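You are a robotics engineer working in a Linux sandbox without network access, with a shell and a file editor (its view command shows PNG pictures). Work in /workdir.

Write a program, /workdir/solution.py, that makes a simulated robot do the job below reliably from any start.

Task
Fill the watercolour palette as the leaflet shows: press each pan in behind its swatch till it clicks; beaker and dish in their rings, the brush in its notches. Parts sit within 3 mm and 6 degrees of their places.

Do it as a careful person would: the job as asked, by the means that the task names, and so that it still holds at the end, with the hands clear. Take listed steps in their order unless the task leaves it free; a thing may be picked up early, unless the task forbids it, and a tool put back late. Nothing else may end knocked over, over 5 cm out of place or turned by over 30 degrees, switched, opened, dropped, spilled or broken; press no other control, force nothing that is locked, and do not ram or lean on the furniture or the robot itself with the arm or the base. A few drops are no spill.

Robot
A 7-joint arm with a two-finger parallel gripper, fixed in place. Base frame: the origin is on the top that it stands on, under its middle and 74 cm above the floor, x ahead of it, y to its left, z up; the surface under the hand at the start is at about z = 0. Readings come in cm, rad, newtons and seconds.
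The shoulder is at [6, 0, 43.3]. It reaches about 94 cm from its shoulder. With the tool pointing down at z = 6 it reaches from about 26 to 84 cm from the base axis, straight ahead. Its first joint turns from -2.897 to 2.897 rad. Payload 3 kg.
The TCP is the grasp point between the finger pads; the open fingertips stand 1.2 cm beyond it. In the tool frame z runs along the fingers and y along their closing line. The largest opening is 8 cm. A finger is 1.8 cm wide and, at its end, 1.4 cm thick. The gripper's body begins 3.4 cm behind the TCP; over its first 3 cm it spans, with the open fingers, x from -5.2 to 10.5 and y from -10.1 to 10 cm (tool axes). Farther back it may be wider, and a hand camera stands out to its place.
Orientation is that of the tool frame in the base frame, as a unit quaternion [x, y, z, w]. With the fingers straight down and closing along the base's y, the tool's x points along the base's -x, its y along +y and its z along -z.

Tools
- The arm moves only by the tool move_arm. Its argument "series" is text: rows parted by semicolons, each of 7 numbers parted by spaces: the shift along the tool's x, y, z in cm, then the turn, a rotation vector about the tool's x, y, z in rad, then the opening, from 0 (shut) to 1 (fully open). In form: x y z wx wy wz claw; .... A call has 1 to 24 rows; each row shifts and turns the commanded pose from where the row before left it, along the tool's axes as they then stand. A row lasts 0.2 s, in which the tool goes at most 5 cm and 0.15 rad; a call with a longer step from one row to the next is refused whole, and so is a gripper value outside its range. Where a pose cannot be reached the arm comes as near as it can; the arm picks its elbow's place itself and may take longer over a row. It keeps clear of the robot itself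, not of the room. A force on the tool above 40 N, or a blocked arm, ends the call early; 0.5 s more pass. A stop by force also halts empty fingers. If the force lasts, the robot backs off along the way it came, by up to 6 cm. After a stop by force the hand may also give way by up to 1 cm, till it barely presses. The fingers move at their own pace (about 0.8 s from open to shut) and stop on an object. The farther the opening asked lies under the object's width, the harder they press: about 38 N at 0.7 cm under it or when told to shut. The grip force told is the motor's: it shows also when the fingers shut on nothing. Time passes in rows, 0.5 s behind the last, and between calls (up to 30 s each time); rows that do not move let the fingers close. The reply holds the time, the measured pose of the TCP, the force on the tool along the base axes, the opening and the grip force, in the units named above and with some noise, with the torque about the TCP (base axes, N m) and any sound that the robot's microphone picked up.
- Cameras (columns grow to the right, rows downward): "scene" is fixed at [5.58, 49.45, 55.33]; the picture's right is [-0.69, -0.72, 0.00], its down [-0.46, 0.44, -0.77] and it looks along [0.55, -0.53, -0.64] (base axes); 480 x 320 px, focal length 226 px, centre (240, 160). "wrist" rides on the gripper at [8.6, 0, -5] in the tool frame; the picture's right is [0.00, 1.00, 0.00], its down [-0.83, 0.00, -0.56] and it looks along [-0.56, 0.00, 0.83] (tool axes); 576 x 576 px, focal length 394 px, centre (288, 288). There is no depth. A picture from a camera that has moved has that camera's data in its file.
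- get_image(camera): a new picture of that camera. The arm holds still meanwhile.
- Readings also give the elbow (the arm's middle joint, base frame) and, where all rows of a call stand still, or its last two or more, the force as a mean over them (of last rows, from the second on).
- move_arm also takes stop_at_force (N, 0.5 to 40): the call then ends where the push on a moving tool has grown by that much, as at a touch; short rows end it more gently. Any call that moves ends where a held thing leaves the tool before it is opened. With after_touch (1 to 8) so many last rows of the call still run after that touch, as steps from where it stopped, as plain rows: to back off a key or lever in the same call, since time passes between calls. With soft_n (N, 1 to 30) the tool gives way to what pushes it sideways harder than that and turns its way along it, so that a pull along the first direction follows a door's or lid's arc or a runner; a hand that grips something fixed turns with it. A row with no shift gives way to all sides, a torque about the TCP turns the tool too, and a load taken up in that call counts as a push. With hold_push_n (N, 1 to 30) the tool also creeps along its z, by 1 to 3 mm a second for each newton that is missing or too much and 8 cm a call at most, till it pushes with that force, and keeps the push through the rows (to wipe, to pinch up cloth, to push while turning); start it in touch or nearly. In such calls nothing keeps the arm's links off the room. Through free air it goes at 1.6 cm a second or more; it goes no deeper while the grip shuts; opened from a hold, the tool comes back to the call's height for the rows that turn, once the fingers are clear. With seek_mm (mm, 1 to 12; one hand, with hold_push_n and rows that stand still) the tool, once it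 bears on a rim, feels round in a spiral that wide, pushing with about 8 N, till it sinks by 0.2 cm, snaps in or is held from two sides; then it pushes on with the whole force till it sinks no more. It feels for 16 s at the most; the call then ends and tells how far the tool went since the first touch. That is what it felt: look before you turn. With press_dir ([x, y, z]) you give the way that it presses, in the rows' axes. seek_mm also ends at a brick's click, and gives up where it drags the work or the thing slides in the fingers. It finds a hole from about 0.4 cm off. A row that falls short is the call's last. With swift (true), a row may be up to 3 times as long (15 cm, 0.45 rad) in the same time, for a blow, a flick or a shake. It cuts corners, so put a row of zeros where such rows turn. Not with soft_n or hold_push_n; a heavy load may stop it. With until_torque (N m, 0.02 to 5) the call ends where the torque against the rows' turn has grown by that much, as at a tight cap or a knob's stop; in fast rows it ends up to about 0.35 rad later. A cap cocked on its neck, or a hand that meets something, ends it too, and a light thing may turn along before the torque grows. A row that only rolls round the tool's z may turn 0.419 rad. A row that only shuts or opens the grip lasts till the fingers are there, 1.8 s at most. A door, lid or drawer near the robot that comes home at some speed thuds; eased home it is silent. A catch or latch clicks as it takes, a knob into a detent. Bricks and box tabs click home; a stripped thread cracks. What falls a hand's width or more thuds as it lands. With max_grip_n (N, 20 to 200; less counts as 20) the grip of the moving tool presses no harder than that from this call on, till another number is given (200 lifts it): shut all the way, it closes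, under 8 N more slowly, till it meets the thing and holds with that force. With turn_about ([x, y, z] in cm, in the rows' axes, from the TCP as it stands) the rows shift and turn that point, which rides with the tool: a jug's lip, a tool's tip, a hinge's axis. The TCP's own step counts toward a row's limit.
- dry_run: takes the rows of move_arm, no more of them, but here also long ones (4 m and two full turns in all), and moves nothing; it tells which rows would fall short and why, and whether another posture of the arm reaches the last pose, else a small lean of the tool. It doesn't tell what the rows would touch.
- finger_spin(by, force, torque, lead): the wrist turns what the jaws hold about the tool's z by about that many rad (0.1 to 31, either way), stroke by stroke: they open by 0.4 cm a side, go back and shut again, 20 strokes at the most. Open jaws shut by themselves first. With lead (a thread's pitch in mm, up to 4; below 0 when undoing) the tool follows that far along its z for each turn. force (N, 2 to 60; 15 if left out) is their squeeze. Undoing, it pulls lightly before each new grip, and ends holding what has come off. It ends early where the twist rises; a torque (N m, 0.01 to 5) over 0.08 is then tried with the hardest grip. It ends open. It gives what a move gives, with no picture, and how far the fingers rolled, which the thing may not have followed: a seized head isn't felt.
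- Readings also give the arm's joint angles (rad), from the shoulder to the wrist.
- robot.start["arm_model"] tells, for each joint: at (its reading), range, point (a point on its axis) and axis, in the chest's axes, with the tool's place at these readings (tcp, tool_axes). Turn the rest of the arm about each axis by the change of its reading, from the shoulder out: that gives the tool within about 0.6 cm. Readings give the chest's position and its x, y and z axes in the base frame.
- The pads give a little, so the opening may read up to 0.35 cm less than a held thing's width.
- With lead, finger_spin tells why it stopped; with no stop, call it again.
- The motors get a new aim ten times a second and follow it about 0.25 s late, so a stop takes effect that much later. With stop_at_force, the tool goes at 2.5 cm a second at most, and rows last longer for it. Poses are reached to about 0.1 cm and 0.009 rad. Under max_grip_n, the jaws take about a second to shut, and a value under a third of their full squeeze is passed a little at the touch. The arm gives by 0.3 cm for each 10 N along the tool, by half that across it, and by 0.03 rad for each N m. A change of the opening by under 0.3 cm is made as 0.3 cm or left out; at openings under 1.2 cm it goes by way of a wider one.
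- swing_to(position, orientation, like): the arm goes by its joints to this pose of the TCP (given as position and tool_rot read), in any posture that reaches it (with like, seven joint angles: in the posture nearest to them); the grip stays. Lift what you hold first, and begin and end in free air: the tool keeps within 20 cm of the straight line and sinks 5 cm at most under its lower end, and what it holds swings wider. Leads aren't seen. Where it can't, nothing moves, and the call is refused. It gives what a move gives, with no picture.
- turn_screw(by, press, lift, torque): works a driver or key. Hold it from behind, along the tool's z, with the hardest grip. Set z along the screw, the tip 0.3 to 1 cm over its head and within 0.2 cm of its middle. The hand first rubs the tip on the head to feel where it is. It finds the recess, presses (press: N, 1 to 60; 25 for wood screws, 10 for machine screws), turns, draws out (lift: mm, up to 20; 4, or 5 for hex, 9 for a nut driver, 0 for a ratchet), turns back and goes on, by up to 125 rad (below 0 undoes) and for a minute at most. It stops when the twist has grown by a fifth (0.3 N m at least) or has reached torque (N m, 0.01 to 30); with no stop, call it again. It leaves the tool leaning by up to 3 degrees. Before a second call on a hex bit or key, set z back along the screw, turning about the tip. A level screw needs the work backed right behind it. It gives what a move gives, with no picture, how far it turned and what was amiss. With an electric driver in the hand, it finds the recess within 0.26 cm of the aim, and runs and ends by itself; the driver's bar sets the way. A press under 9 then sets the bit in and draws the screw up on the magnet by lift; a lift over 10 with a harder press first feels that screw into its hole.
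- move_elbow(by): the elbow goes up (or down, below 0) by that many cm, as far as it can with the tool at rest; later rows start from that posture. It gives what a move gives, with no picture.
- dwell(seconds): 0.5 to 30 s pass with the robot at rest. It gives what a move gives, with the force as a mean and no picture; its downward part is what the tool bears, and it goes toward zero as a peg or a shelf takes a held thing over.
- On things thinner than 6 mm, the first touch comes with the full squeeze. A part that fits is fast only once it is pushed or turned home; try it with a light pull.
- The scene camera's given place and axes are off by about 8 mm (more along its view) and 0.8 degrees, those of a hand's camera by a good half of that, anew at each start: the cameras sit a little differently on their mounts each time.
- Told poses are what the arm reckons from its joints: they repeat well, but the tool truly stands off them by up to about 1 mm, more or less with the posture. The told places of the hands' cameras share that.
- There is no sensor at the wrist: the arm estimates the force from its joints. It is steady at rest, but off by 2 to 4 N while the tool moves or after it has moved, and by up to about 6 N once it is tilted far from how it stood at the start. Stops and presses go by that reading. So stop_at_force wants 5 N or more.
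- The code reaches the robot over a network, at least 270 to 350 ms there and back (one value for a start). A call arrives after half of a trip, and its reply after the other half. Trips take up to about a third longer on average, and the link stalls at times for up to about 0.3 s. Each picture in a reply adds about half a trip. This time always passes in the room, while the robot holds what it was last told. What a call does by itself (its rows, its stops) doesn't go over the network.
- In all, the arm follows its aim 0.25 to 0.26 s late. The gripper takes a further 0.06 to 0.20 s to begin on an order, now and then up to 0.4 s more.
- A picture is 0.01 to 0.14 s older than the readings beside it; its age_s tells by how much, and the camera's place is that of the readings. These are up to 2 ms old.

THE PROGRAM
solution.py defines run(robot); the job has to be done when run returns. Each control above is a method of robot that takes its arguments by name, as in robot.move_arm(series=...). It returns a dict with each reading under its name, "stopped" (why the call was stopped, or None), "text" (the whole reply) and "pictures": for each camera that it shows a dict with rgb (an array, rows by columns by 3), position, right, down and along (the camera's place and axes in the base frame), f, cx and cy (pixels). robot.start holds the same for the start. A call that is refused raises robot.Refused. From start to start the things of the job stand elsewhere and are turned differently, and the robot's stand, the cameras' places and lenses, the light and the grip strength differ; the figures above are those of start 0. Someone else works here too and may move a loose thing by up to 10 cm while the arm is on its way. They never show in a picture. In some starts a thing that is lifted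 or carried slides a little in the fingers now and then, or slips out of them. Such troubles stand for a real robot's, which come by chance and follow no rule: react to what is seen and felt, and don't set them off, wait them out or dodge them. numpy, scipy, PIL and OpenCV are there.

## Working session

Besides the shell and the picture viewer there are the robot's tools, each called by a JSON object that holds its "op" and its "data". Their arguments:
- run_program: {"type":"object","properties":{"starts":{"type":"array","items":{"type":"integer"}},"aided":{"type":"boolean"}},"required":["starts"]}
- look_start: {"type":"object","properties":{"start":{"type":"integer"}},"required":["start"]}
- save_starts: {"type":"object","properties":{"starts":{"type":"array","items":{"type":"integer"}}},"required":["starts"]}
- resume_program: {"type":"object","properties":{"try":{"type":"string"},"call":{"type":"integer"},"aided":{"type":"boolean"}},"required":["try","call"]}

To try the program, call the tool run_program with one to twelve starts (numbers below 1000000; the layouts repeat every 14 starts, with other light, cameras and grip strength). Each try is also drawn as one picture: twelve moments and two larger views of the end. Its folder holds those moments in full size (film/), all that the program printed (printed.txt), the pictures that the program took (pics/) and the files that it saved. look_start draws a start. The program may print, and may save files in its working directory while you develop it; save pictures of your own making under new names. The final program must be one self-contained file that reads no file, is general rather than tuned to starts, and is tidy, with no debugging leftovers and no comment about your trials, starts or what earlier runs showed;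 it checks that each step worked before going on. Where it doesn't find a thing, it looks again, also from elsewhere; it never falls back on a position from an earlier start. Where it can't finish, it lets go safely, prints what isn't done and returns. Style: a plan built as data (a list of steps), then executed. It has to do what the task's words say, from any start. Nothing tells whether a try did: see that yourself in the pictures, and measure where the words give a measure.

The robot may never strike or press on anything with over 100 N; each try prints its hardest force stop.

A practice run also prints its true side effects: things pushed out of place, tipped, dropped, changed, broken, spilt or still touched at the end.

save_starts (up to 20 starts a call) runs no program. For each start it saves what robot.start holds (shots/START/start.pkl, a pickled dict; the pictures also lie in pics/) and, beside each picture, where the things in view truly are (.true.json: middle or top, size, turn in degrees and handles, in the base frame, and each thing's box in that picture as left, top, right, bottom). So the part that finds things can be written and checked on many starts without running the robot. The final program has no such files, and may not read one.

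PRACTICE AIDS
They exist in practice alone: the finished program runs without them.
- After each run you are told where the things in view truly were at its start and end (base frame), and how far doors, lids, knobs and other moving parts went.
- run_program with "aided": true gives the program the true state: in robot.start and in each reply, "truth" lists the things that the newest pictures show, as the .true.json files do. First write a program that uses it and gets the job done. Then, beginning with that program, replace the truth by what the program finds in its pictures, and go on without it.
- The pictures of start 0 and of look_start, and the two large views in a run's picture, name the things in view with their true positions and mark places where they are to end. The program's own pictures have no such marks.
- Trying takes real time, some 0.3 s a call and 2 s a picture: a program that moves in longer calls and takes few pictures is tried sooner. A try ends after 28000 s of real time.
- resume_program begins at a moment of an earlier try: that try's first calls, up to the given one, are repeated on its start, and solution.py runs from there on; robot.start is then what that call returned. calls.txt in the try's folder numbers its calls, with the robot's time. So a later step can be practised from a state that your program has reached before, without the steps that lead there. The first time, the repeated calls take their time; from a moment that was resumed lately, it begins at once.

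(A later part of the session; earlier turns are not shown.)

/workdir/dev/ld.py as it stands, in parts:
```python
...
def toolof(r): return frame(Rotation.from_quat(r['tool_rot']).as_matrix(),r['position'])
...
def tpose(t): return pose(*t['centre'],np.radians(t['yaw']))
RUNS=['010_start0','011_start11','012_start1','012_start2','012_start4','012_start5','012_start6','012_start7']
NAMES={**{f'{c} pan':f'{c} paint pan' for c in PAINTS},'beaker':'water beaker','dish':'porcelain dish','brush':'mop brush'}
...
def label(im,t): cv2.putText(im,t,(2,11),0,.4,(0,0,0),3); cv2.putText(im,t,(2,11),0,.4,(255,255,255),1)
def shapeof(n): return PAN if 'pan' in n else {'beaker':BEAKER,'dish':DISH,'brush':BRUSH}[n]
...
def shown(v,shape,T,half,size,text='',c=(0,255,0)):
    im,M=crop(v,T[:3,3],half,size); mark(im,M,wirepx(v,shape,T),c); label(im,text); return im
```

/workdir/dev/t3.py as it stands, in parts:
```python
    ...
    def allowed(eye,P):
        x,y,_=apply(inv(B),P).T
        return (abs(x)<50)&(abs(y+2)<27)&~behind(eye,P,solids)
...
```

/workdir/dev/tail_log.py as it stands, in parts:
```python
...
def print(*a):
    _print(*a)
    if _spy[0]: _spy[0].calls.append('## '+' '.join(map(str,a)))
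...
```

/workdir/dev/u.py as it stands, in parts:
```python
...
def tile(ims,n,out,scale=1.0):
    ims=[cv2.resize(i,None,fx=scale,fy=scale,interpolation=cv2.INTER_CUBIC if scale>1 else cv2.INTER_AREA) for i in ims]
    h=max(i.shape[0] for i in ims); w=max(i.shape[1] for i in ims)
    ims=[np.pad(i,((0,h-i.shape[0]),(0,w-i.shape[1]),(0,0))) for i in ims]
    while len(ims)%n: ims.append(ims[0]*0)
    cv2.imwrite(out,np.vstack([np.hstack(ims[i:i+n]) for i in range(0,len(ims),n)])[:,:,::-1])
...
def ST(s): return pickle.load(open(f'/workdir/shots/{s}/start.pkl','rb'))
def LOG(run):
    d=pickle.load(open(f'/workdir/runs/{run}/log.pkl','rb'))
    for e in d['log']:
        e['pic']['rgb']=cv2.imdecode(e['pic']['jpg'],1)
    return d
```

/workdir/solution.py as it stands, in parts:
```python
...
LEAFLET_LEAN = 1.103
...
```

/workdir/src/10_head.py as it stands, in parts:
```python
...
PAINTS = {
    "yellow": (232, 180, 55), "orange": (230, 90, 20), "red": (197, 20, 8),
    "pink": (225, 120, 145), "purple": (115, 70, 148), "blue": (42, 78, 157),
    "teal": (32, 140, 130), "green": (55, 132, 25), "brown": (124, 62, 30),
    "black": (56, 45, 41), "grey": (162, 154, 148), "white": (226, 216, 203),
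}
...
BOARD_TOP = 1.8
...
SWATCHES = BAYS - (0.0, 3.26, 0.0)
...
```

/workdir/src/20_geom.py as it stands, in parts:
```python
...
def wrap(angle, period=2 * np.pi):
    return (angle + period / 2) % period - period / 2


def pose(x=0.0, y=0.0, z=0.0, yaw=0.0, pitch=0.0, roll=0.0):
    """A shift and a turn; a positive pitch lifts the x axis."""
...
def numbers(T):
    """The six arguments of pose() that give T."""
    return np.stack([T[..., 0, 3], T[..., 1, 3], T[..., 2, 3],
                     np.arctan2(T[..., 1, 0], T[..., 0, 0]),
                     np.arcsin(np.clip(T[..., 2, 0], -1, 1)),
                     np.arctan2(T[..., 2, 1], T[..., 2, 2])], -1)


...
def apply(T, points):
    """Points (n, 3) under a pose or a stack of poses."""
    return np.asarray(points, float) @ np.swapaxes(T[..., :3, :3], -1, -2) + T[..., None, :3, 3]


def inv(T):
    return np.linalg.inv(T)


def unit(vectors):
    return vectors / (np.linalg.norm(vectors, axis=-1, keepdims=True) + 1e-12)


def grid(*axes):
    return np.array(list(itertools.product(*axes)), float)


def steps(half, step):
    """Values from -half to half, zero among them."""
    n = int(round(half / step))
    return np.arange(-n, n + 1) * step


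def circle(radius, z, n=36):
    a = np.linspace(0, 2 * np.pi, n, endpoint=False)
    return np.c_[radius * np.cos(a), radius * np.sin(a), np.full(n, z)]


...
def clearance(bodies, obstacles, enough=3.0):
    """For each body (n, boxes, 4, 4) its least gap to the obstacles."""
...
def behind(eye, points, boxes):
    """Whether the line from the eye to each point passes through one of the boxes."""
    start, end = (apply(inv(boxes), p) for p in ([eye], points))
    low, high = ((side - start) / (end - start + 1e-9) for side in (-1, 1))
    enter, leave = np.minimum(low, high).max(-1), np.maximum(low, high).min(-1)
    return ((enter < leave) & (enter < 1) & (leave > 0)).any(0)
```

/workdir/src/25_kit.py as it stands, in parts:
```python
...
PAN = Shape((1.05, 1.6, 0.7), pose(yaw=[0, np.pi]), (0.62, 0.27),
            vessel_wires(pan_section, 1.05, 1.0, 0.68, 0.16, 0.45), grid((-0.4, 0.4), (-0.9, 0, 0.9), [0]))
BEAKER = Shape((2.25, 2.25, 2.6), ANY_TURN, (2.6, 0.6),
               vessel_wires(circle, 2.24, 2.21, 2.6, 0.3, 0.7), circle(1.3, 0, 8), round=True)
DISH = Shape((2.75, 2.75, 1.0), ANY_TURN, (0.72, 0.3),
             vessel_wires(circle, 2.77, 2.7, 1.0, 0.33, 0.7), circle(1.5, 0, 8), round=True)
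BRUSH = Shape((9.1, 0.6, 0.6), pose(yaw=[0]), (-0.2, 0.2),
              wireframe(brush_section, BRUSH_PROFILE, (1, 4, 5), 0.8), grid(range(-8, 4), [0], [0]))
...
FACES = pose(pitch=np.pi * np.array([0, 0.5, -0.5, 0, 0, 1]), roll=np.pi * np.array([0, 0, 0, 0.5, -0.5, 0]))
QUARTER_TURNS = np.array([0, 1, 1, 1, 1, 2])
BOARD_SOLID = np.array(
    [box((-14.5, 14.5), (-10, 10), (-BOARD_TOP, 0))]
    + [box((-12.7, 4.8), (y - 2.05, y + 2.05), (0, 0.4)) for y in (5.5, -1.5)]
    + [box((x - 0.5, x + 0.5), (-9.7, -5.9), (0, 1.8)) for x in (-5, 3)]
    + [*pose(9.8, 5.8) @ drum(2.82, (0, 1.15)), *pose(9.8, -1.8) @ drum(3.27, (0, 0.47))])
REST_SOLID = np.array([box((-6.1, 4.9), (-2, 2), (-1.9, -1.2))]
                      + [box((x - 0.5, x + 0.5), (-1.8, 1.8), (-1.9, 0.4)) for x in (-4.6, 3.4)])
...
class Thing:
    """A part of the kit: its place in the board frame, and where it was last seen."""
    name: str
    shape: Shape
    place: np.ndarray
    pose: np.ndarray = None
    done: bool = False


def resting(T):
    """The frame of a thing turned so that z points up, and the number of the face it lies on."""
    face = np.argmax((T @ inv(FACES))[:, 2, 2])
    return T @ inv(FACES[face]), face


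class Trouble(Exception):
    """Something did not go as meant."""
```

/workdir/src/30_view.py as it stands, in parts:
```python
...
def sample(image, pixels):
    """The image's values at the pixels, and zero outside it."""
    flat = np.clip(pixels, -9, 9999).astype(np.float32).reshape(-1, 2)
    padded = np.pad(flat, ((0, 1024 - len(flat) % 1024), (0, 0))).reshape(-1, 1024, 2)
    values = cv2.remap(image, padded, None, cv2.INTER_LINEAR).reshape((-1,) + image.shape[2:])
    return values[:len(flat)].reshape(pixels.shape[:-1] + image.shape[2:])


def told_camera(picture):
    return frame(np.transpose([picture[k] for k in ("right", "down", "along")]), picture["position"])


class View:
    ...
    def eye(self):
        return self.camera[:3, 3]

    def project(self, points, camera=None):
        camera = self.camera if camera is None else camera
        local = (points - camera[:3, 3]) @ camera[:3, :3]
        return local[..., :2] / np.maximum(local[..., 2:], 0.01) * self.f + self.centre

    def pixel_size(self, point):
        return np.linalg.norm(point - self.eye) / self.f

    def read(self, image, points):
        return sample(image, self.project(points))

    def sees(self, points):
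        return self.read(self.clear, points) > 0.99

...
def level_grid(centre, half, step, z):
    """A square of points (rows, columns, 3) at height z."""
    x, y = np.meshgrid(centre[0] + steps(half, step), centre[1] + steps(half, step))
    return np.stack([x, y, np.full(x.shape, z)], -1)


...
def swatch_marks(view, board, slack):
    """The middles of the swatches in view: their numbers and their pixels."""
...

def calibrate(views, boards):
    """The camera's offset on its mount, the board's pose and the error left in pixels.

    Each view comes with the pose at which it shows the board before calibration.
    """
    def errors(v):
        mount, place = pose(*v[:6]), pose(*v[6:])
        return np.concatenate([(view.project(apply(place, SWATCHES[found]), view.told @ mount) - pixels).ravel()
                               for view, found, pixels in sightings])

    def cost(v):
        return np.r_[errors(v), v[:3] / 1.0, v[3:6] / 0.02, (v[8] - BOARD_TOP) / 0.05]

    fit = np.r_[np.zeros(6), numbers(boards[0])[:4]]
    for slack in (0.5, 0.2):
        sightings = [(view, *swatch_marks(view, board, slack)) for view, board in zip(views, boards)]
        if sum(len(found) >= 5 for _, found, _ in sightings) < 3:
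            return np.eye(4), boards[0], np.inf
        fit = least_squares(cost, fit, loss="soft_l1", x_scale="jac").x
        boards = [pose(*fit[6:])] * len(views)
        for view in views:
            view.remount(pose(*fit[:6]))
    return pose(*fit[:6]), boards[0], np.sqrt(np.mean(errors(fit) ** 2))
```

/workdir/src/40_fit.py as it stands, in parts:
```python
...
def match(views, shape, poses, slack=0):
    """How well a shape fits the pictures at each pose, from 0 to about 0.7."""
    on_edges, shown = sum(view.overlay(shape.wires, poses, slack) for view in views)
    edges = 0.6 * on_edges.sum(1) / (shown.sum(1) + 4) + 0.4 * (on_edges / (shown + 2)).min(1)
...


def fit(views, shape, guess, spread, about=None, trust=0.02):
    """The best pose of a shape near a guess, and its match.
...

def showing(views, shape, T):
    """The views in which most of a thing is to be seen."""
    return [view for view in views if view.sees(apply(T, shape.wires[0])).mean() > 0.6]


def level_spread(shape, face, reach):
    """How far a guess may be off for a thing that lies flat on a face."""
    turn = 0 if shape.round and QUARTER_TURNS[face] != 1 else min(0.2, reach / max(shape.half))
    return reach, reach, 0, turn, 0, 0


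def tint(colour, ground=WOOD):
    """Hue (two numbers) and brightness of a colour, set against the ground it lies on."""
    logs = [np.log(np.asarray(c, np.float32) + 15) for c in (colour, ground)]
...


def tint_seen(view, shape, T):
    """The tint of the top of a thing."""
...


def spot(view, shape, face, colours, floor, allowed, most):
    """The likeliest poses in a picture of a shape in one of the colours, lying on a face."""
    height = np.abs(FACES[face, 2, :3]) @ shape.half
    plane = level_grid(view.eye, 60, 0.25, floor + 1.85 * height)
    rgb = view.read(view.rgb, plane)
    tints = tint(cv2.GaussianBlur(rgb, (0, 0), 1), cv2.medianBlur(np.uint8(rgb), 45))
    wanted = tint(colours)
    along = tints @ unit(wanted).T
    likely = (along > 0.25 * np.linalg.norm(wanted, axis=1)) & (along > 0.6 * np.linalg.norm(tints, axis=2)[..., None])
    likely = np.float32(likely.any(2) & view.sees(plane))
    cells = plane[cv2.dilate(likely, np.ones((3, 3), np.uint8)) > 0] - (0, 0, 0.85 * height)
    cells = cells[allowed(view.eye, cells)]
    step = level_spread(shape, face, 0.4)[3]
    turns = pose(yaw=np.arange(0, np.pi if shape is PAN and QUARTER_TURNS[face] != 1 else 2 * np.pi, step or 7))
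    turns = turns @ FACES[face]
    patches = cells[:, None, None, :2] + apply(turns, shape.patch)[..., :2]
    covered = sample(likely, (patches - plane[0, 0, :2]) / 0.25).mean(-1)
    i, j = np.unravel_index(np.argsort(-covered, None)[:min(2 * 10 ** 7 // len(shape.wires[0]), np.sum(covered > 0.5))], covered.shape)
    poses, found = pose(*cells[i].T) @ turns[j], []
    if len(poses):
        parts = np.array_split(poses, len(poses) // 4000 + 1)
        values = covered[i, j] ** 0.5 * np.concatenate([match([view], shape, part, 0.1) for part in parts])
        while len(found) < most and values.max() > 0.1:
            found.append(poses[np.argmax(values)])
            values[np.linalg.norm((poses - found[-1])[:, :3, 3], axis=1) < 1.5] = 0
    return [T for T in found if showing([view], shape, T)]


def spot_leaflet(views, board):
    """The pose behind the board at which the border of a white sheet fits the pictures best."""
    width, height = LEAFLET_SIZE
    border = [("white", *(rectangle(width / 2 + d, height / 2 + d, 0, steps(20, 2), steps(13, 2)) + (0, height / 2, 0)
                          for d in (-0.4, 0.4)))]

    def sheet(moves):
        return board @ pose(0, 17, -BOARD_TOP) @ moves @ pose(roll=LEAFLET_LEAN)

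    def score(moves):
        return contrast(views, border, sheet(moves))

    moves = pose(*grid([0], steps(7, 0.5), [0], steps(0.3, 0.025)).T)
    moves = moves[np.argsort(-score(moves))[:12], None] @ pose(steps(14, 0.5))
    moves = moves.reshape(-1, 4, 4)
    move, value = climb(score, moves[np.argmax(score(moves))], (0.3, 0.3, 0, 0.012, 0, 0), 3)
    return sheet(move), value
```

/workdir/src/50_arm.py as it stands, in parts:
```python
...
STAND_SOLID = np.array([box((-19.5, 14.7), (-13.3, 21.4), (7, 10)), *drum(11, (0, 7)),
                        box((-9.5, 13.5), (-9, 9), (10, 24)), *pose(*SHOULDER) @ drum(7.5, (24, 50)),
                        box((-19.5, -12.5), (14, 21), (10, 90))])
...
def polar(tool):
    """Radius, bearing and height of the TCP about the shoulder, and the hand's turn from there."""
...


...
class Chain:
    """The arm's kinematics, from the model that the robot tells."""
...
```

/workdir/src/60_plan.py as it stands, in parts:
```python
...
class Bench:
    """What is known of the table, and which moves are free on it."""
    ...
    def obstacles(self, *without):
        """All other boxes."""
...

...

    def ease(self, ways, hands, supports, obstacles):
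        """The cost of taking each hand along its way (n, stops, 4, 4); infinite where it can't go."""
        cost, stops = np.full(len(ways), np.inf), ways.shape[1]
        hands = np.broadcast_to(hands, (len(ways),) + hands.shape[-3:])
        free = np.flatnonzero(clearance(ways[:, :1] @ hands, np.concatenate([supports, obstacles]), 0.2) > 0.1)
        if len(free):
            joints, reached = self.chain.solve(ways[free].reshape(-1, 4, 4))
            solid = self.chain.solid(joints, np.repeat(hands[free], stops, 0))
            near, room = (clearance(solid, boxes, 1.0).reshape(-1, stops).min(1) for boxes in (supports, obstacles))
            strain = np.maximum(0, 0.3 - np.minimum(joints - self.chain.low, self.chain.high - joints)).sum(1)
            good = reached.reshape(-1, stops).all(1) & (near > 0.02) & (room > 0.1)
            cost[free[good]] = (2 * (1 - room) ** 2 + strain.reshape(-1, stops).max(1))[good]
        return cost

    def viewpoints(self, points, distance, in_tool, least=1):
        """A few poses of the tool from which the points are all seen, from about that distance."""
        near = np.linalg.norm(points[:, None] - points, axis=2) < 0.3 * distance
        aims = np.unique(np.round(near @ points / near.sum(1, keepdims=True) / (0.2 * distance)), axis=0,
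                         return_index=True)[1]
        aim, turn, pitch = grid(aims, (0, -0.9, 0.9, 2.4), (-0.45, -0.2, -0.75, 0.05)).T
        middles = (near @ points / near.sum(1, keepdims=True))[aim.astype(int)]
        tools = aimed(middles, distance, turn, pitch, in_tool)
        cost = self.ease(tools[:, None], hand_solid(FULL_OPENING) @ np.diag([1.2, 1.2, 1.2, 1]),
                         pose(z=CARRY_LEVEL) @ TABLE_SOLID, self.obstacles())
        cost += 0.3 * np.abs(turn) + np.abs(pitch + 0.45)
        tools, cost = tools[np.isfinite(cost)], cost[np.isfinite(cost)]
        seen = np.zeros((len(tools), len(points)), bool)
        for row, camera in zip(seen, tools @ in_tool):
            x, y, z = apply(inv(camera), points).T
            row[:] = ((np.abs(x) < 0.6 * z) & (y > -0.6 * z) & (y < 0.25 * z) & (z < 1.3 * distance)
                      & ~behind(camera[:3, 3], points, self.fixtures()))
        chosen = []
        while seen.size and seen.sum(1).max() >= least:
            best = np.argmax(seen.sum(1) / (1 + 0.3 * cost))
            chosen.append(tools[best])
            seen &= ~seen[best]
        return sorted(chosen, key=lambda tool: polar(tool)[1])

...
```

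View /workdir/tmp/a.png

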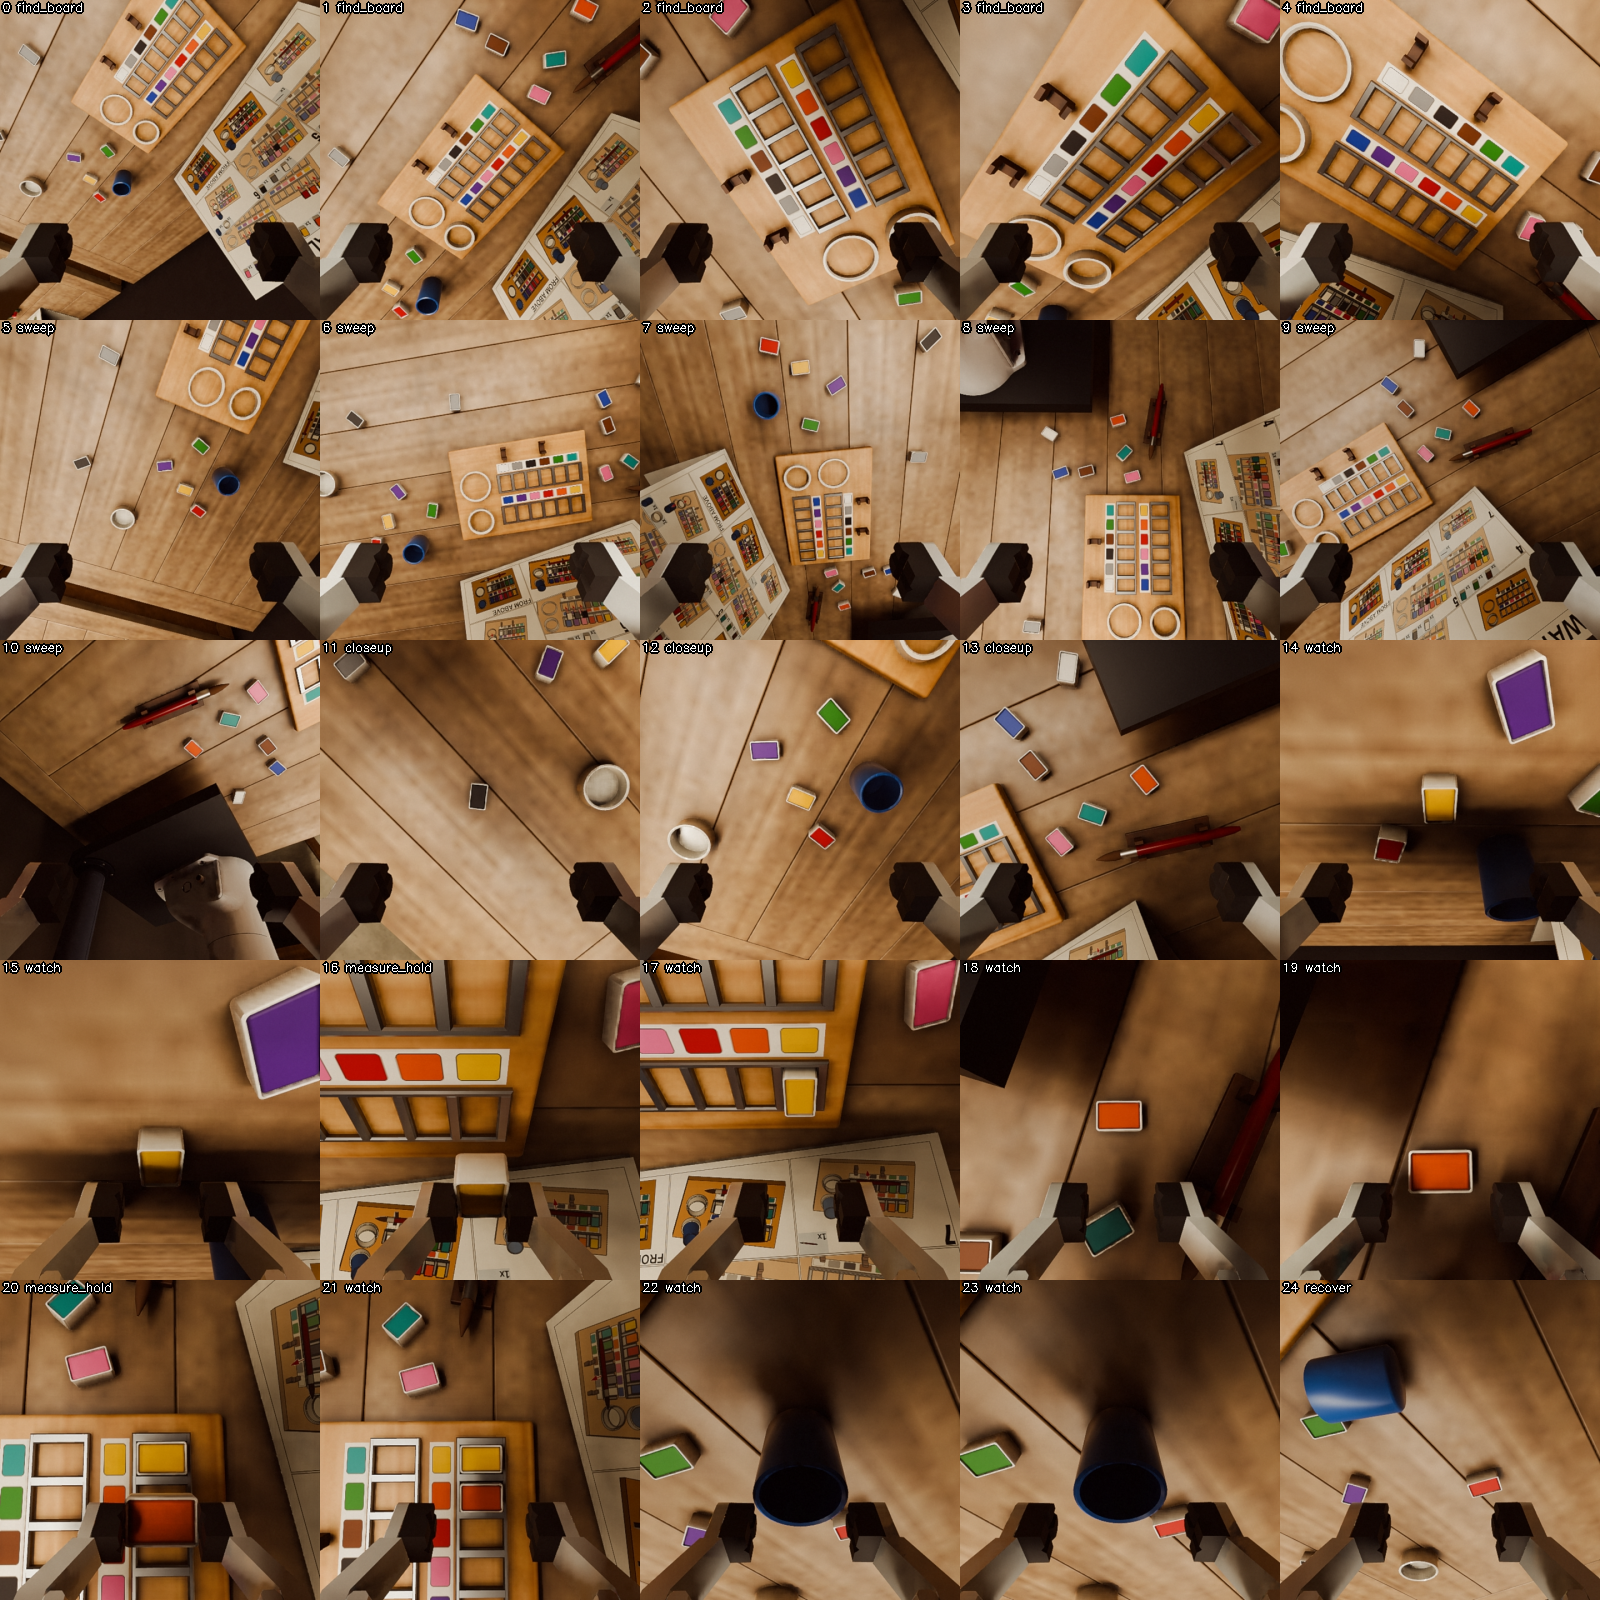

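```bash
cd /workdir && cp -r src tmp/src_before_wiring && python - <<'E'
import re
def sub(f,a,b,n=1):
    s=open(f).read(); assert s.count(a)>=1,(f,a); open(f,'w').write(s.replace(a,b) if n==0 else s.replace(a,b,n))
# kit
sub('src/25_kit.py','''    name: str
    shape: Shape
    place: np.ndarray
''','''    name: str
    shape: Shape
    colour: tuple
    place: np.ndarray
''')
sub('src/25_kit.py','''class Trouble(Exception):''','''def alike(shape, a, b, tolerance):
    """Whether two poses of a shape are much the same."""
    return np.abs(a @ shape.turns - b).max((1, 2)).min() < tolerance


class Trouble(Exception):''')
# view
sub('src/30_view.py','''def calibrate(views, boards):''','''def follow_board(view, board):
    """The pose of the board as the picture shows it, if enough of its swatches are in it."""
    found, pixels = swatch_marks(view, board, 0.4)

    def moved(v):
        return board @ pose(v[0], v[1], yaw=v[2])

    def cost(v):
        return np.r_[(view.project(apply(moved(v), SWATCHES[found])) - pixels).ravel(), v[2] / 0.01]

    return moved(least_squares(cost, np.zeros(3), loss="soft_l1").x) if len(found) >= 2 else board


def calibrate(views, boards):''')
# fit
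sub('src/40_fit.py','''def showing(views, shape, T):
    """The views in which most of a thing is to be seen."""
    return [view for view in views if view.sees(apply(T, shape.wires[0])).mean() > 0.6]


def level_spread(shape, face, reach):
    """How far a guess may be off for a thing that lies flat on a face."""
    turn = 0 if shape.round and QUARTER_TURNS[face] != 1 else min(0.2, reach / max(shape.half))
    return reach, reach, 0, turn, 0, 0
''','''def showing(views, shape, T, screens):
    """The views in which most of the upper half of a thing is to be seen."""
    points = apply(T, shape.wires[0])
    points = points[points[:, 2] > T[2, 3]]
    return [view for view in views if np.mean(view.sees(points) & ~behind(view.eye, points, screens)) > 0.6]


def level_spread(shape, T, reach):
    """How far the guess of a pose may be off if the thing is known to lie at that height and tilt."""
    turn = 0 if shape.round and abs(T[2, 2]) > 0.99 else min(0.2, reach / max(shape.half))
    return reach, reach, 0, turn, 0, 0
''')
s=open('src/40_fit.py').read()
a=s.index('def spot(view'); b=s.index('def spot_leaflet')
s=s[:a]+'''def top_colour(thing, face):
    return PAINTS["white"] if thing.shape is PAN and face else thing.colour


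def spot(view, things, face, floor, allowed, most):
    """The likeliest poses in a picture of things of one shape that lie on a face."""
    shape = things[0].shape
    height = np.abs(FACES[face, 2, :3]) @ shape.half
    plane = level_grid(view.eye, 60, 0.25, floor + 1.85 * height)
    rgb = view.read(view.rgb, plane)
    tints = tint(cv2.GaussianBlur(rgb, (0, 0), 1), cv2.medianBlur(np.uint8(rgb), 45))
    wanted = tint([top_colour(thing, face) for thing in things])
    along = tints @ unit(wanted).T
    likely = (along > 0.25 * np.linalg.norm(wanted, axis=1)) & (along > 0.6 * np.linalg.norm(tints, axis=2)[..., None])
    likely = np.float32(likely.any(2) & view.sees(plane))
    cells = plane[cv2.dilate(likely, np.ones((3, 3), np.uint8)) > 0] - (0, 0, 0.85 * height)
    cells = cells[allowed(view.eye, cells)]
    step = level_spread(shape, FACES[face], 0.4)[3] or 2 * np.pi
    turns = pose(yaw=np.arange(0, np.pi if shape is PAN and QUARTER_TURNS[face] != 1 else 2 * np.pi, step)) @ FACES[face]
    patches = cells[:, None, None, :2] + apply(turns, shape.patch)[..., :2]
    covered = sample(likely, (patches - plane[0, 0, :2]) / 0.25).mean(-1)
    count = min(np.sum(covered > 0.5), 2 * 10 ** 7 // len(shape.wires[0]))
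    i, j = np.unravel_index(np.argsort(-covered, None)[:count], covered.shape)
    poses, found = pose(*cells[i].T) @ turns[j], []
    if count:
        parts = np.array_split(poses, count // 4000 + 1)
        values = covered[i, j] ** 0.5 * np.concatenate([match([view], shape, part, 0.1) for part in parts])
        while len(found) < most and values.max() > 0.1:
            found.append(poses[np.argmax(values)])
            values[np.linalg.norm((poses - found[-1])[:, :3, 3], axis=1) < 1.5] = 0
    return found


@dataclass(eq=False)
class Sighting:
    pose: np.ndarray
    score: float
    tint: np.ndarray

    def doubt(self, thing):
        """How little this looks like the thing; below zero it may well be it."""
        return np.linalg.norm(self.tint - tint(top_colour(thing, resting(self.pose)[1]))) - 4 * self.score + 0.9


def appraise(views, shape, guess, screens, reach=0.4):
    """What the views make of a guess, the near ones above all; None if they don't show its place."""
    views = showing(views, shape, guess, screens)
    if not views:
        return None
    poses, scores = zip(*(fit([view], shape, guess, level_spread(shape, guess, reach)) for view in views))
    weights = np.array([view.pixel_size(guess[:3, 3]) ** -2 for view in views])
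    tints = [tint_seen(view, shape, T) for view, T in zip(views, poses)]
    return Sighting(poses[np.argmax(weights * scores)], np.average(scores, weights=weights), np.median(tints, 0))


def sightings(views, things, lies, allowed, screens):
    """All that looks like one of some things of one shape, in one of the ways to lie (face and floor)."""
    shape = things[0].shape
    guesses = [fit([view], shape, T, level_spread(shape, T, 0.4))
               for view in views for face, floor in lies
               for T in spot(view, things, face, floor, allowed, 2 * len(things) + 1)
               if showing([view], shape, T, screens)]
    distinct, found = [], []
    for T, score in sorted(guesses, key=lambda guess: -guess[1]):
        if score > 0.25 and not any(alike(shape, T, other, 0.4) for other in distinct):
            distinct.append(T)
    appraised = filter(None, (appraise(views, shape, T, screens) for T in distinct))
    for sighting in sorted(appraised, key=lambda s: min(map(s.doubt, things))):
        solid = sighting.pose @ shape.solid
        if clearance(solid[None], np.concatenate([screens] + [s.pose @ shape.solid for s in found]))[0] > -0.4:
            found.append(sighting)
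    return found


'''+s[b:]
open('src/40_fit.py','w').write(s)
# plan
sub('src/60_plan.py','''    def ease(self, ways''','''    def screens(self, *without):
        """Boxes that may hide a thing, and that it can't lie in."""
        return np.concatenate([self.board @ BOARD_SOLID[:1], self.obstacles(*without)])

    def table(self):
        """Points all over the part of the table that the arm can work on."""
        points = apply(self.board, grid(steps(48, 3), steps(24, 3) - 3, [-1]))
        radius = polar(pose(*points.T))[:, 0]
        return points[(radius > 15) & (radius < 87)]

    def in_sight(self, eye, points):
        """Which of the points are on that part of the table and not hidden from the eye."""
        x, y, _ = apply(inv(self.board), points).T
        return (np.abs(x) < 55) & (np.abs(y + 2) < 32) & ~behind(eye, points, self.screens())

    def locate(self, views):
        """Find all things afresh, upright on the table or on the brush's rest."""
        for thing in self.things:
            thing.pose = None
        for shape, floor in ((BEAKER, 0), (BRUSH, REST_FLOOR), (DISH, 0), (PAN, 0)):
            things = [thing for thing in self.things if thing.shape is shape]
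            found = sightings(views, things, [(0, floor)], self.in_sight, self.screens())
            doubts = np.minimum([[sighting.doubt(thing) for sighting in found] for thing in things], 0.3)
            for i, j in zip(*linear_sum_assignment(doubts)):
                if doubts[i, j] < 0.3:
                    things[i].pose = found[j].pose
                    self.table_points.append(found[j].pose[:2, 3])
            if shape is BRUSH:
                self.rest = things[0].pose

    def move_board(self, board):
        for thing in self.things:
            if thing.done:
                thing.pose = board @ inv(self.board) @ thing.pose
        self.board = board

    def ease(self, ways''')
sub('src/60_plan.py','''    def viewpoints(self, points, distance, in_tool, least=1):
        """A few poses of the tool from which the points are all seen, from about that distance."""''','''    def viewpoints(self, points, distance, in_tool, least=1, earlier=()):
        """A few poses of the tool that show the points from about that distance, unlike earlier views."""''')
sub('src/60_plan.py','''        cost += 0.3 * np.abs(turn) + np.abs(pitch + 0.45)
''','''        cost += 0.3 * np.abs(turn) + np.abs(pitch + 0.45)
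        for view in earlier:
            cost += 4 * np.exp(-np.sum(((tools @ in_tool)[:, :3, 3] - view.eye) ** 2, 1) / (0.6 * distance) ** 2)
''')
sub('src/25_kit.py','''REST_SOLID =''','''REST_FLOOR = 1.3
REST_SOLID =''')
E
cat > dev/t14.py <<'E'
exec(open('dev/ld.py').read())
PL=[(f"{n} pan",PAN,c,None) for n,c in PAINTS.items()]+[('beaker',BEAKER,(18,24,60),None),('dish',DISH,(195,180,160),None),('brush',BRUSH,(120,12,8),None)]
for run in sys.argv[1:] or RUNS:
    d=LOG(run); V=views(d,d['log'][-1]['mount'],('find_board','sweep','closeup','survey')); V=[v for v in V if v.e['current'] is None]
    T0={}
    for v in V[::-1]: T0.update({t['name']:t for t in v.e['truth'] or []})
    b=Bench(None,[Thing(*p) for p in PL]); b.board=V[-1].e['board']; b.leaflet=spot_leaflet([v for v in V if v.name!='closeup'],b.board)[0]
    for W in([v for v in V if v.name=='sweep'],[v for v in V if v.name!='find_board']):
        t0=time.time(); b.locate(W); o=[]; D=[]; M=[]
        for t in b.things:
            tr=T0.get(NAMES[t.name])
            if t.pose is None or not tr: o.append(f'{t.name}:NONE'); continue
            e=np.linalg.norm(t.pose[:3,3]-tr['centre']); a=0 if t.shape.round else abs(wrap(numbers(t.pose)[3]-np.radians(tr['yaw']),np.pi if t.shape is PAN else 2*np.pi))
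            s=appraise(W,t.shape,t.pose,b.screens(t)); D.append((s.doubt(t),e,a,s.score)); M.append(s)
            if e>.5 or a>.1: o.append(f'{t.name}:{e:.2f},{a:.2f}')
        D=np.array(D); C=np.array([[s.doubt(t) for s in M[:12]] for t in b.things[:12]]); S=C+C.T-np.diag(C)[:,None]-np.diag(C)+9*np.eye(12); i,j=np.unravel_index(S.argmin(),S.shape)
        print(run,len(W),'%.0fs'%(time.time()-t0),'doubt max %.2f err %.2f ang %.2f minscore %.2f'%(*D[:,:3].max(0),D[:,3].min()),'swap margin %.2f'%S.min(),PL[i][0],PL[j][0],*o)
E
time python dev/t14.py
```

```text
010_start0 4 7s doubt max -0.41 err 0.34 ang 0.07 minscore 0.37 swap margin 0.54 yellow pan orange pan
010_start0 9 13s doubt max -0.46 err 0.20 ang 0.03 minscore 0.37 swap margin 0.55 grey pan white pan
011_start11 4 8s doubt max -0.35 err 0.35 ang 0.05 minscore 0.35 swap margin 0.43 yellow pan orange pan dish:NONE
011_start11 10 15s doubt max -0.41 err 0.30 ang 0.03 minscore 0.37 swap margin 0.50 grey pan white pan
012_start1 5 8s doubt max -0.27 err 0.40 ang 0.04 minscore 0.32 swap margin 0.32 grey pan white pan
012_start1 9 12s doubt max -0.37 err 0.21 ang 0.04 minscore 0.36 swap margin 0.30 grey pan white pan
012_start2 6 8s doubt max -0.30 err 0.30 ang 0.04 minscore 0.33 swap margin 0.36 grey pan white pan
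012_start2 9 12s doubt max -0.42 err 0.17 ang 0.03 minscore 0.36 swap margin 0.33 grey pan white pan
012_start4 4 7s doubt max -0.28 err 0.47 ang 0.06 minscore 0.33 swap margin 0.44 grey pan white pan
012_start4 7 11s doubt max -0.08 err 0.73 ang 0.06 minscore 0.30 swap margin 0.44 yellow pan orange pan blue pan:0.73,0.05
012_start5 6 11s doubt max -0.33 err 0.23 ang 0.03 minscore 0.35 swap margin 0.33 grey pan white pan
012_start5 10 15s doubt max -0.48 err 0.19 ang 0.04 minscore 0.37 swap margin 0.37 grey pan white pan
012_start6 6 12s doubt max -0.29 err 0.28 ang 0.05 minscore 0.34 swap margin 0.29 yellow pan orange pan
012_start6 9 17s doubt max -0.57 err 0.28 ang 0.03 minscore 0.38 swap margin 0.27 yellow pan orange pan
012_start7 4 6s doubt max -0.20 err 0.34 ang 0.04 minscore 0.32 swap margin 0.33 grey pan white pan
012_start7 7 9s doubt max -0.47 err 0.40 ang 0.09 minscore 0.36 swap margin 0.36 yellow pan orange pan
real	2m56.409s
user	4m22.486s
sys	0m3.203s
```

```bash
cd /workdir && cat > dev/t15.py <<'E'
exec(open('dev/ld.py').read())
ims=[]
for run,n in (('011_start11','dish'),('012_start4','blue pan')):
    d=LOG(run); V=views(d,d['log'][-1]['mount'],('find_board','sweep','closeup','survey')); V=[v for v in V if v.e['current'] is None]
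    T0={}
    for v in V[::-1]: T0.update({t['name']:t for t in v.e['truth'] or []})
    T=tpose(T0[NAMES[n]]); print(T[:3,3], apply(inv(V[-1].e['board']),[T[:3,3]]))
    for v in V:
        u=v.project(T[:3,3])
        if (u>0).all() and (u<576).all():
            F,s=fit([v],shapeof(n),T,level_spread(shapeof(n),T,.4)); ims.append(shown(v,shapeof(n),F,6,260,'%s %.2f %d'%(v.name,s,len(showing([v],shapeof(n),T,STAND_SOLID)))))
tile(ims,5,'tmp/a.png')
E
python dev/t15.py
```

```text
[22.8 -6.7  1. ] [[43.652 -9.063 -0.814]]
[15.4 17.9  0.7] [[-19.475 -12.272  -1.11 ]]
```

View /workdir/tmp/a.png

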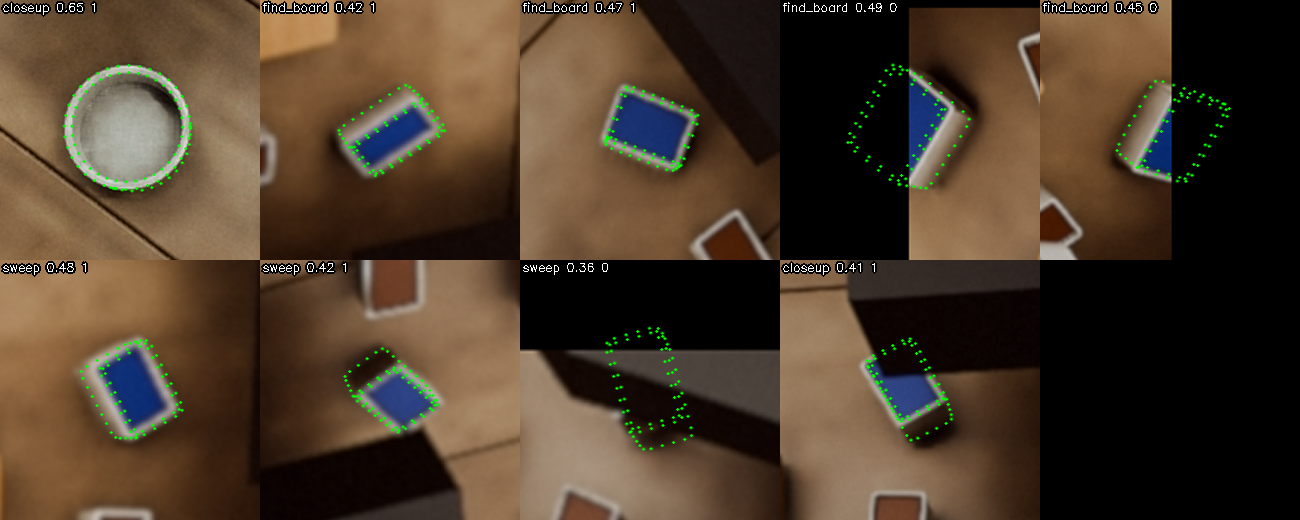

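```bash
cd /workdir && python - <<'E'
def sub(f,a,b,n=1):
    s=open(f).read(); assert s.count(a)>=1,(f,a); open(f,'w').write(s.replace(a,b,n))
sub('src/40_fit.py','''    poses, scores = zip(*(fit([view], shape, guess, level_spread(shape, guess, reach)) for view in views))
    weights = np.array([view.pixel_size(guess[:3, 3]) ** -2 for view in views])
    tints = [tint_seen(view, shape, T) for view, T in zip(views, poses)]
    return Sighting(poses[np.argmax(weights * scores)], np.average(scores, weights=weights), np.median(tints, 0))
''','''    T, _ = fit(views, shape, guess, level_spread(shape, guess, reach))
    fits = [fit([view], shape, T, level_spread(shape, T, 0.2)) for view in views]
    score = np.average([value for _, value in fits], weights=[view.pixel_size(T[:3, 3]) ** -2 for view in views])
    return Sighting(T, score, np.median([tint_seen(view, shape, own) for view, (own, _) in zip(views, fits)], 0))
''')
E
(python dev/t14.py 010_start0 011_start11 012_start1 012_start2 > tmp/o1 & python dev/t14.py 012_start4 012_start5 012_start6 012_start7 > tmp/o2; wait); cat tmp/o1 tmp/o2; cat dev/plantest.py | head -40; ls shots; ls runs/006_start15
```

```text
010_start0 4 11s doubt max -0.40 err 0.40 ang 0.07 minscore 0.36 swap margin 0.55 grey pan white pan
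010_start0 9 20s doubt max -0.45 err 0.28 ang 0.03 minscore 0.37 swap margin 0.55 yellow pan orange pan
011_start11 4 12s doubt max -0.34 err 0.34 ang 0.04 minscore 0.34 swap margin 0.43 yellow pan orange pan dish:NONE
011_start11 10 25s doubt max -0.41 err 0.26 ang 0.02 minscore 0.37 swap margin 0.50 grey pan white pan
012_start1 5 12s doubt max -0.26 err 0.36 ang 0.05 minscore 0.32 swap margin 0.32 grey pan white pan
012_start1 9 20s doubt max -0.36 err 0.26 ang 0.03 minscore 0.36 swap margin 0.30 grey pan white pan
012_start2 6 14s doubt max -0.30 err 0.25 ang 0.04 minscore 0.33 swap margin 0.36 grey pan white pan
012_start2 9 19s doubt max -0.42 err 0.26 ang 0.03 minscore 0.36 swap margin 0.33 grey pan white pan
012_start4 4 12s doubt max -0.28 err 0.48 ang 0.06 minscore 0.33 swap margin 0.43 grey pan white pan
012_start4 7 20s doubt max -0.09 err 0.48 ang 0.05 minscore 0.30 swap margin 0.45 yellow pan orange pan
012_start5 6 18s doubt max -0.33 err 0.26 ang 0.03 minscore 0.35 swap margin 0.33 grey pan white pan
012_start5 10 25s doubt max -0.47 err 0.19 ang 0.02 minscore 0.37 swap margin 0.37 grey pan white pan
012_start6 6 19s doubt max -0.29 err 0.32 ang 0.06 minscore 0.34 swap margin 0.29 yellow pan orange pan
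012_start6 9 26s doubt max -0.56 err 0.31 ang 0.03 minscore 0.38 swap margin 0.27 yellow pan orange pan
012_start7 4 10s doubt max -0.19 err 0.35 ang 0.03 minscore 0.32 swap margin 0.33 grey pan white pan
012_start7 7 12s doubt max -0.45 err 0.30 ang 0.04 minscore 0.36 swap margin 0.36 yellow pan orange pan
exec(open('dev/ld.py').read())
def bench_from(T,start):
    things=[Thing(n+' paint pan',PAN,pose(*BAYS[k][:2],0.7)) for k,n in enumerate(PAINTS)]
    things+=[Thing('water beaker',BEAKER,pose(9.8,5.8,2.6)),Thing('porcelain dish',DISH,pose(9.8,-1.8,1.0)),Thing('mop brush',BRUSH,pose(-0.4,-7.8,1.35))]
    b=Bench(Chain(start),things)
    for t in things:
        if t.name in T: t.pose=tpose(T[t.name]); b.table_points.append(t.pose[:2,3])
    b.board=tpose(T['palette board'])
    if 'leaflet' in T: b.leaflet=tpose(T['leaflet'])@pose(0,-9.65,-13.3,roll=LEAFLET_LEAN)
    if 'mop brush' in T: b.rest=things[-1].pose.copy()
    return b
def simulate(b,start):
    tool=from_polar(45,0,35); q=b.chain.solve(tool[None])[0][0]
    for t in b.things:
        if t.pose is None: continue
        for k in range(3):
            t0=time.time(); g=b.choose_grasp(t,True)
            if g is None: print(t.name,'NO GRASP',polar(t.pose)[:2]); break
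            place,final,c=b.choose_place(g,b.free_spot(t),True); t1=time.time()
            a=t.pose@g.tool@pose(z=-6); r1=next(b.routes(tool,q,a,hand_solid(g.opening)),None)
            e=over(place,t.shape.solid)@inv(g.held); r2=None
            if r1: r2=next(b.routes(a,r1[-1][1],e,np.concatenate([hand_solid(g.width),g.held@t.shape.solid]),t),None)
            if g.cost>0 or not final or not r2 or len(r2)>3 or len(r1)>3 or c>.5: print(' ',t.name[:9].ljust(9),polar(t.pose@g.tool).round(2),'w',g.width,'cost %.2f'%g.cost,final,'%.2f'%c,'routes',r1 and len(r1),r2 and len(r2),'%.1fs %.1fs'%(t1-t0,time.time()-t1))
            if r2: tool,q=pose(z=6)@e,b.chain.solve((pose(z=6)@e)[None])[0][0]
            t.pose=place
            if final: break
if __name__=='__main__':
  for run in sys.argv[1:]:
    d=LOG(run); print(run,len(d['T'])); simulate(bench_from(d['T'],d['start']),d['start'])
0
1
10
11
12
13
2
3
4
5
6
7
8
9
calls.txt
film
film.png
log.pkl
pics
printed.txt
solution.py
```

```bash
cd /workdir && cat > dev/t16.py <<'E'
exec(open('dev/ld.py').read())
import matplotlib; 
E
cat > dev/t16.py <<'E'
exec(open('dev/ld.py').read())
ims=[]
for s in range(14):
    T={}
    for f in glob.glob(f'shots/{s}/**/*.true.json',recursive=True):
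        j=json.load(open(f)); T.update({t['name']:t for t in (j if isinstance(j,list) else j['things'])})
    st=ST(s); ch=Chain(st); b=Bench(ch,[])
    if 'palette board' not in T: print(s,'no board'); continue
    t=T['palette board']; b.board=pose(*t['centre'][:2],1.8,np.radians(t['yaw'])); b.leaflet=b.board@pose(0,12,-BOARD_TOP,roll=LEAFLET_LEAN)
    it=inv(toolof(st))@told_camera(st['pictures']['wrist']); P=b.table(); t0=time.time(); W=b.viewpoints(P,48,it,int(sys.argv[1])); cnt=np.zeros(len(P))
    for w in W:
        c=w@it; x,y,z=apply(inv(c),P).T; cnt+=(abs(x)<.68*z)&(y>-.68*z)&(y<.3*z)&(z<65)&~behind(c[:3,3],P,STAND_SOLID)
    Q=apply(inv(b.board),P); im=np.zeros((180,330,3),'u1')
    for q,c in zip(Q,cnt): cv2.circle(im,(int(165+3*q[0]),int(80-3*q[1])),3,[(255,0,0),(255,255,0),(0,200,0)][int(min(c,2))],-1)
    for n,t in T.items():
        if n in NAMES.values(): q=apply(inv(b.board),[t['centre']])[0]; cv2.circle(im,(int(165+3*q[0]),int(80-3*q[1])),4,(255,255,255),1)
    label(im,f'{s}: {len(W)} views, {int((cnt==0).sum())} unseen'); ims.append(im)
tile(ims,4,'tmp/a.png')
E
python dev/t16.py 3
```

```text
2 no board
3 no board
4 no board
5 no board
9 no board
```

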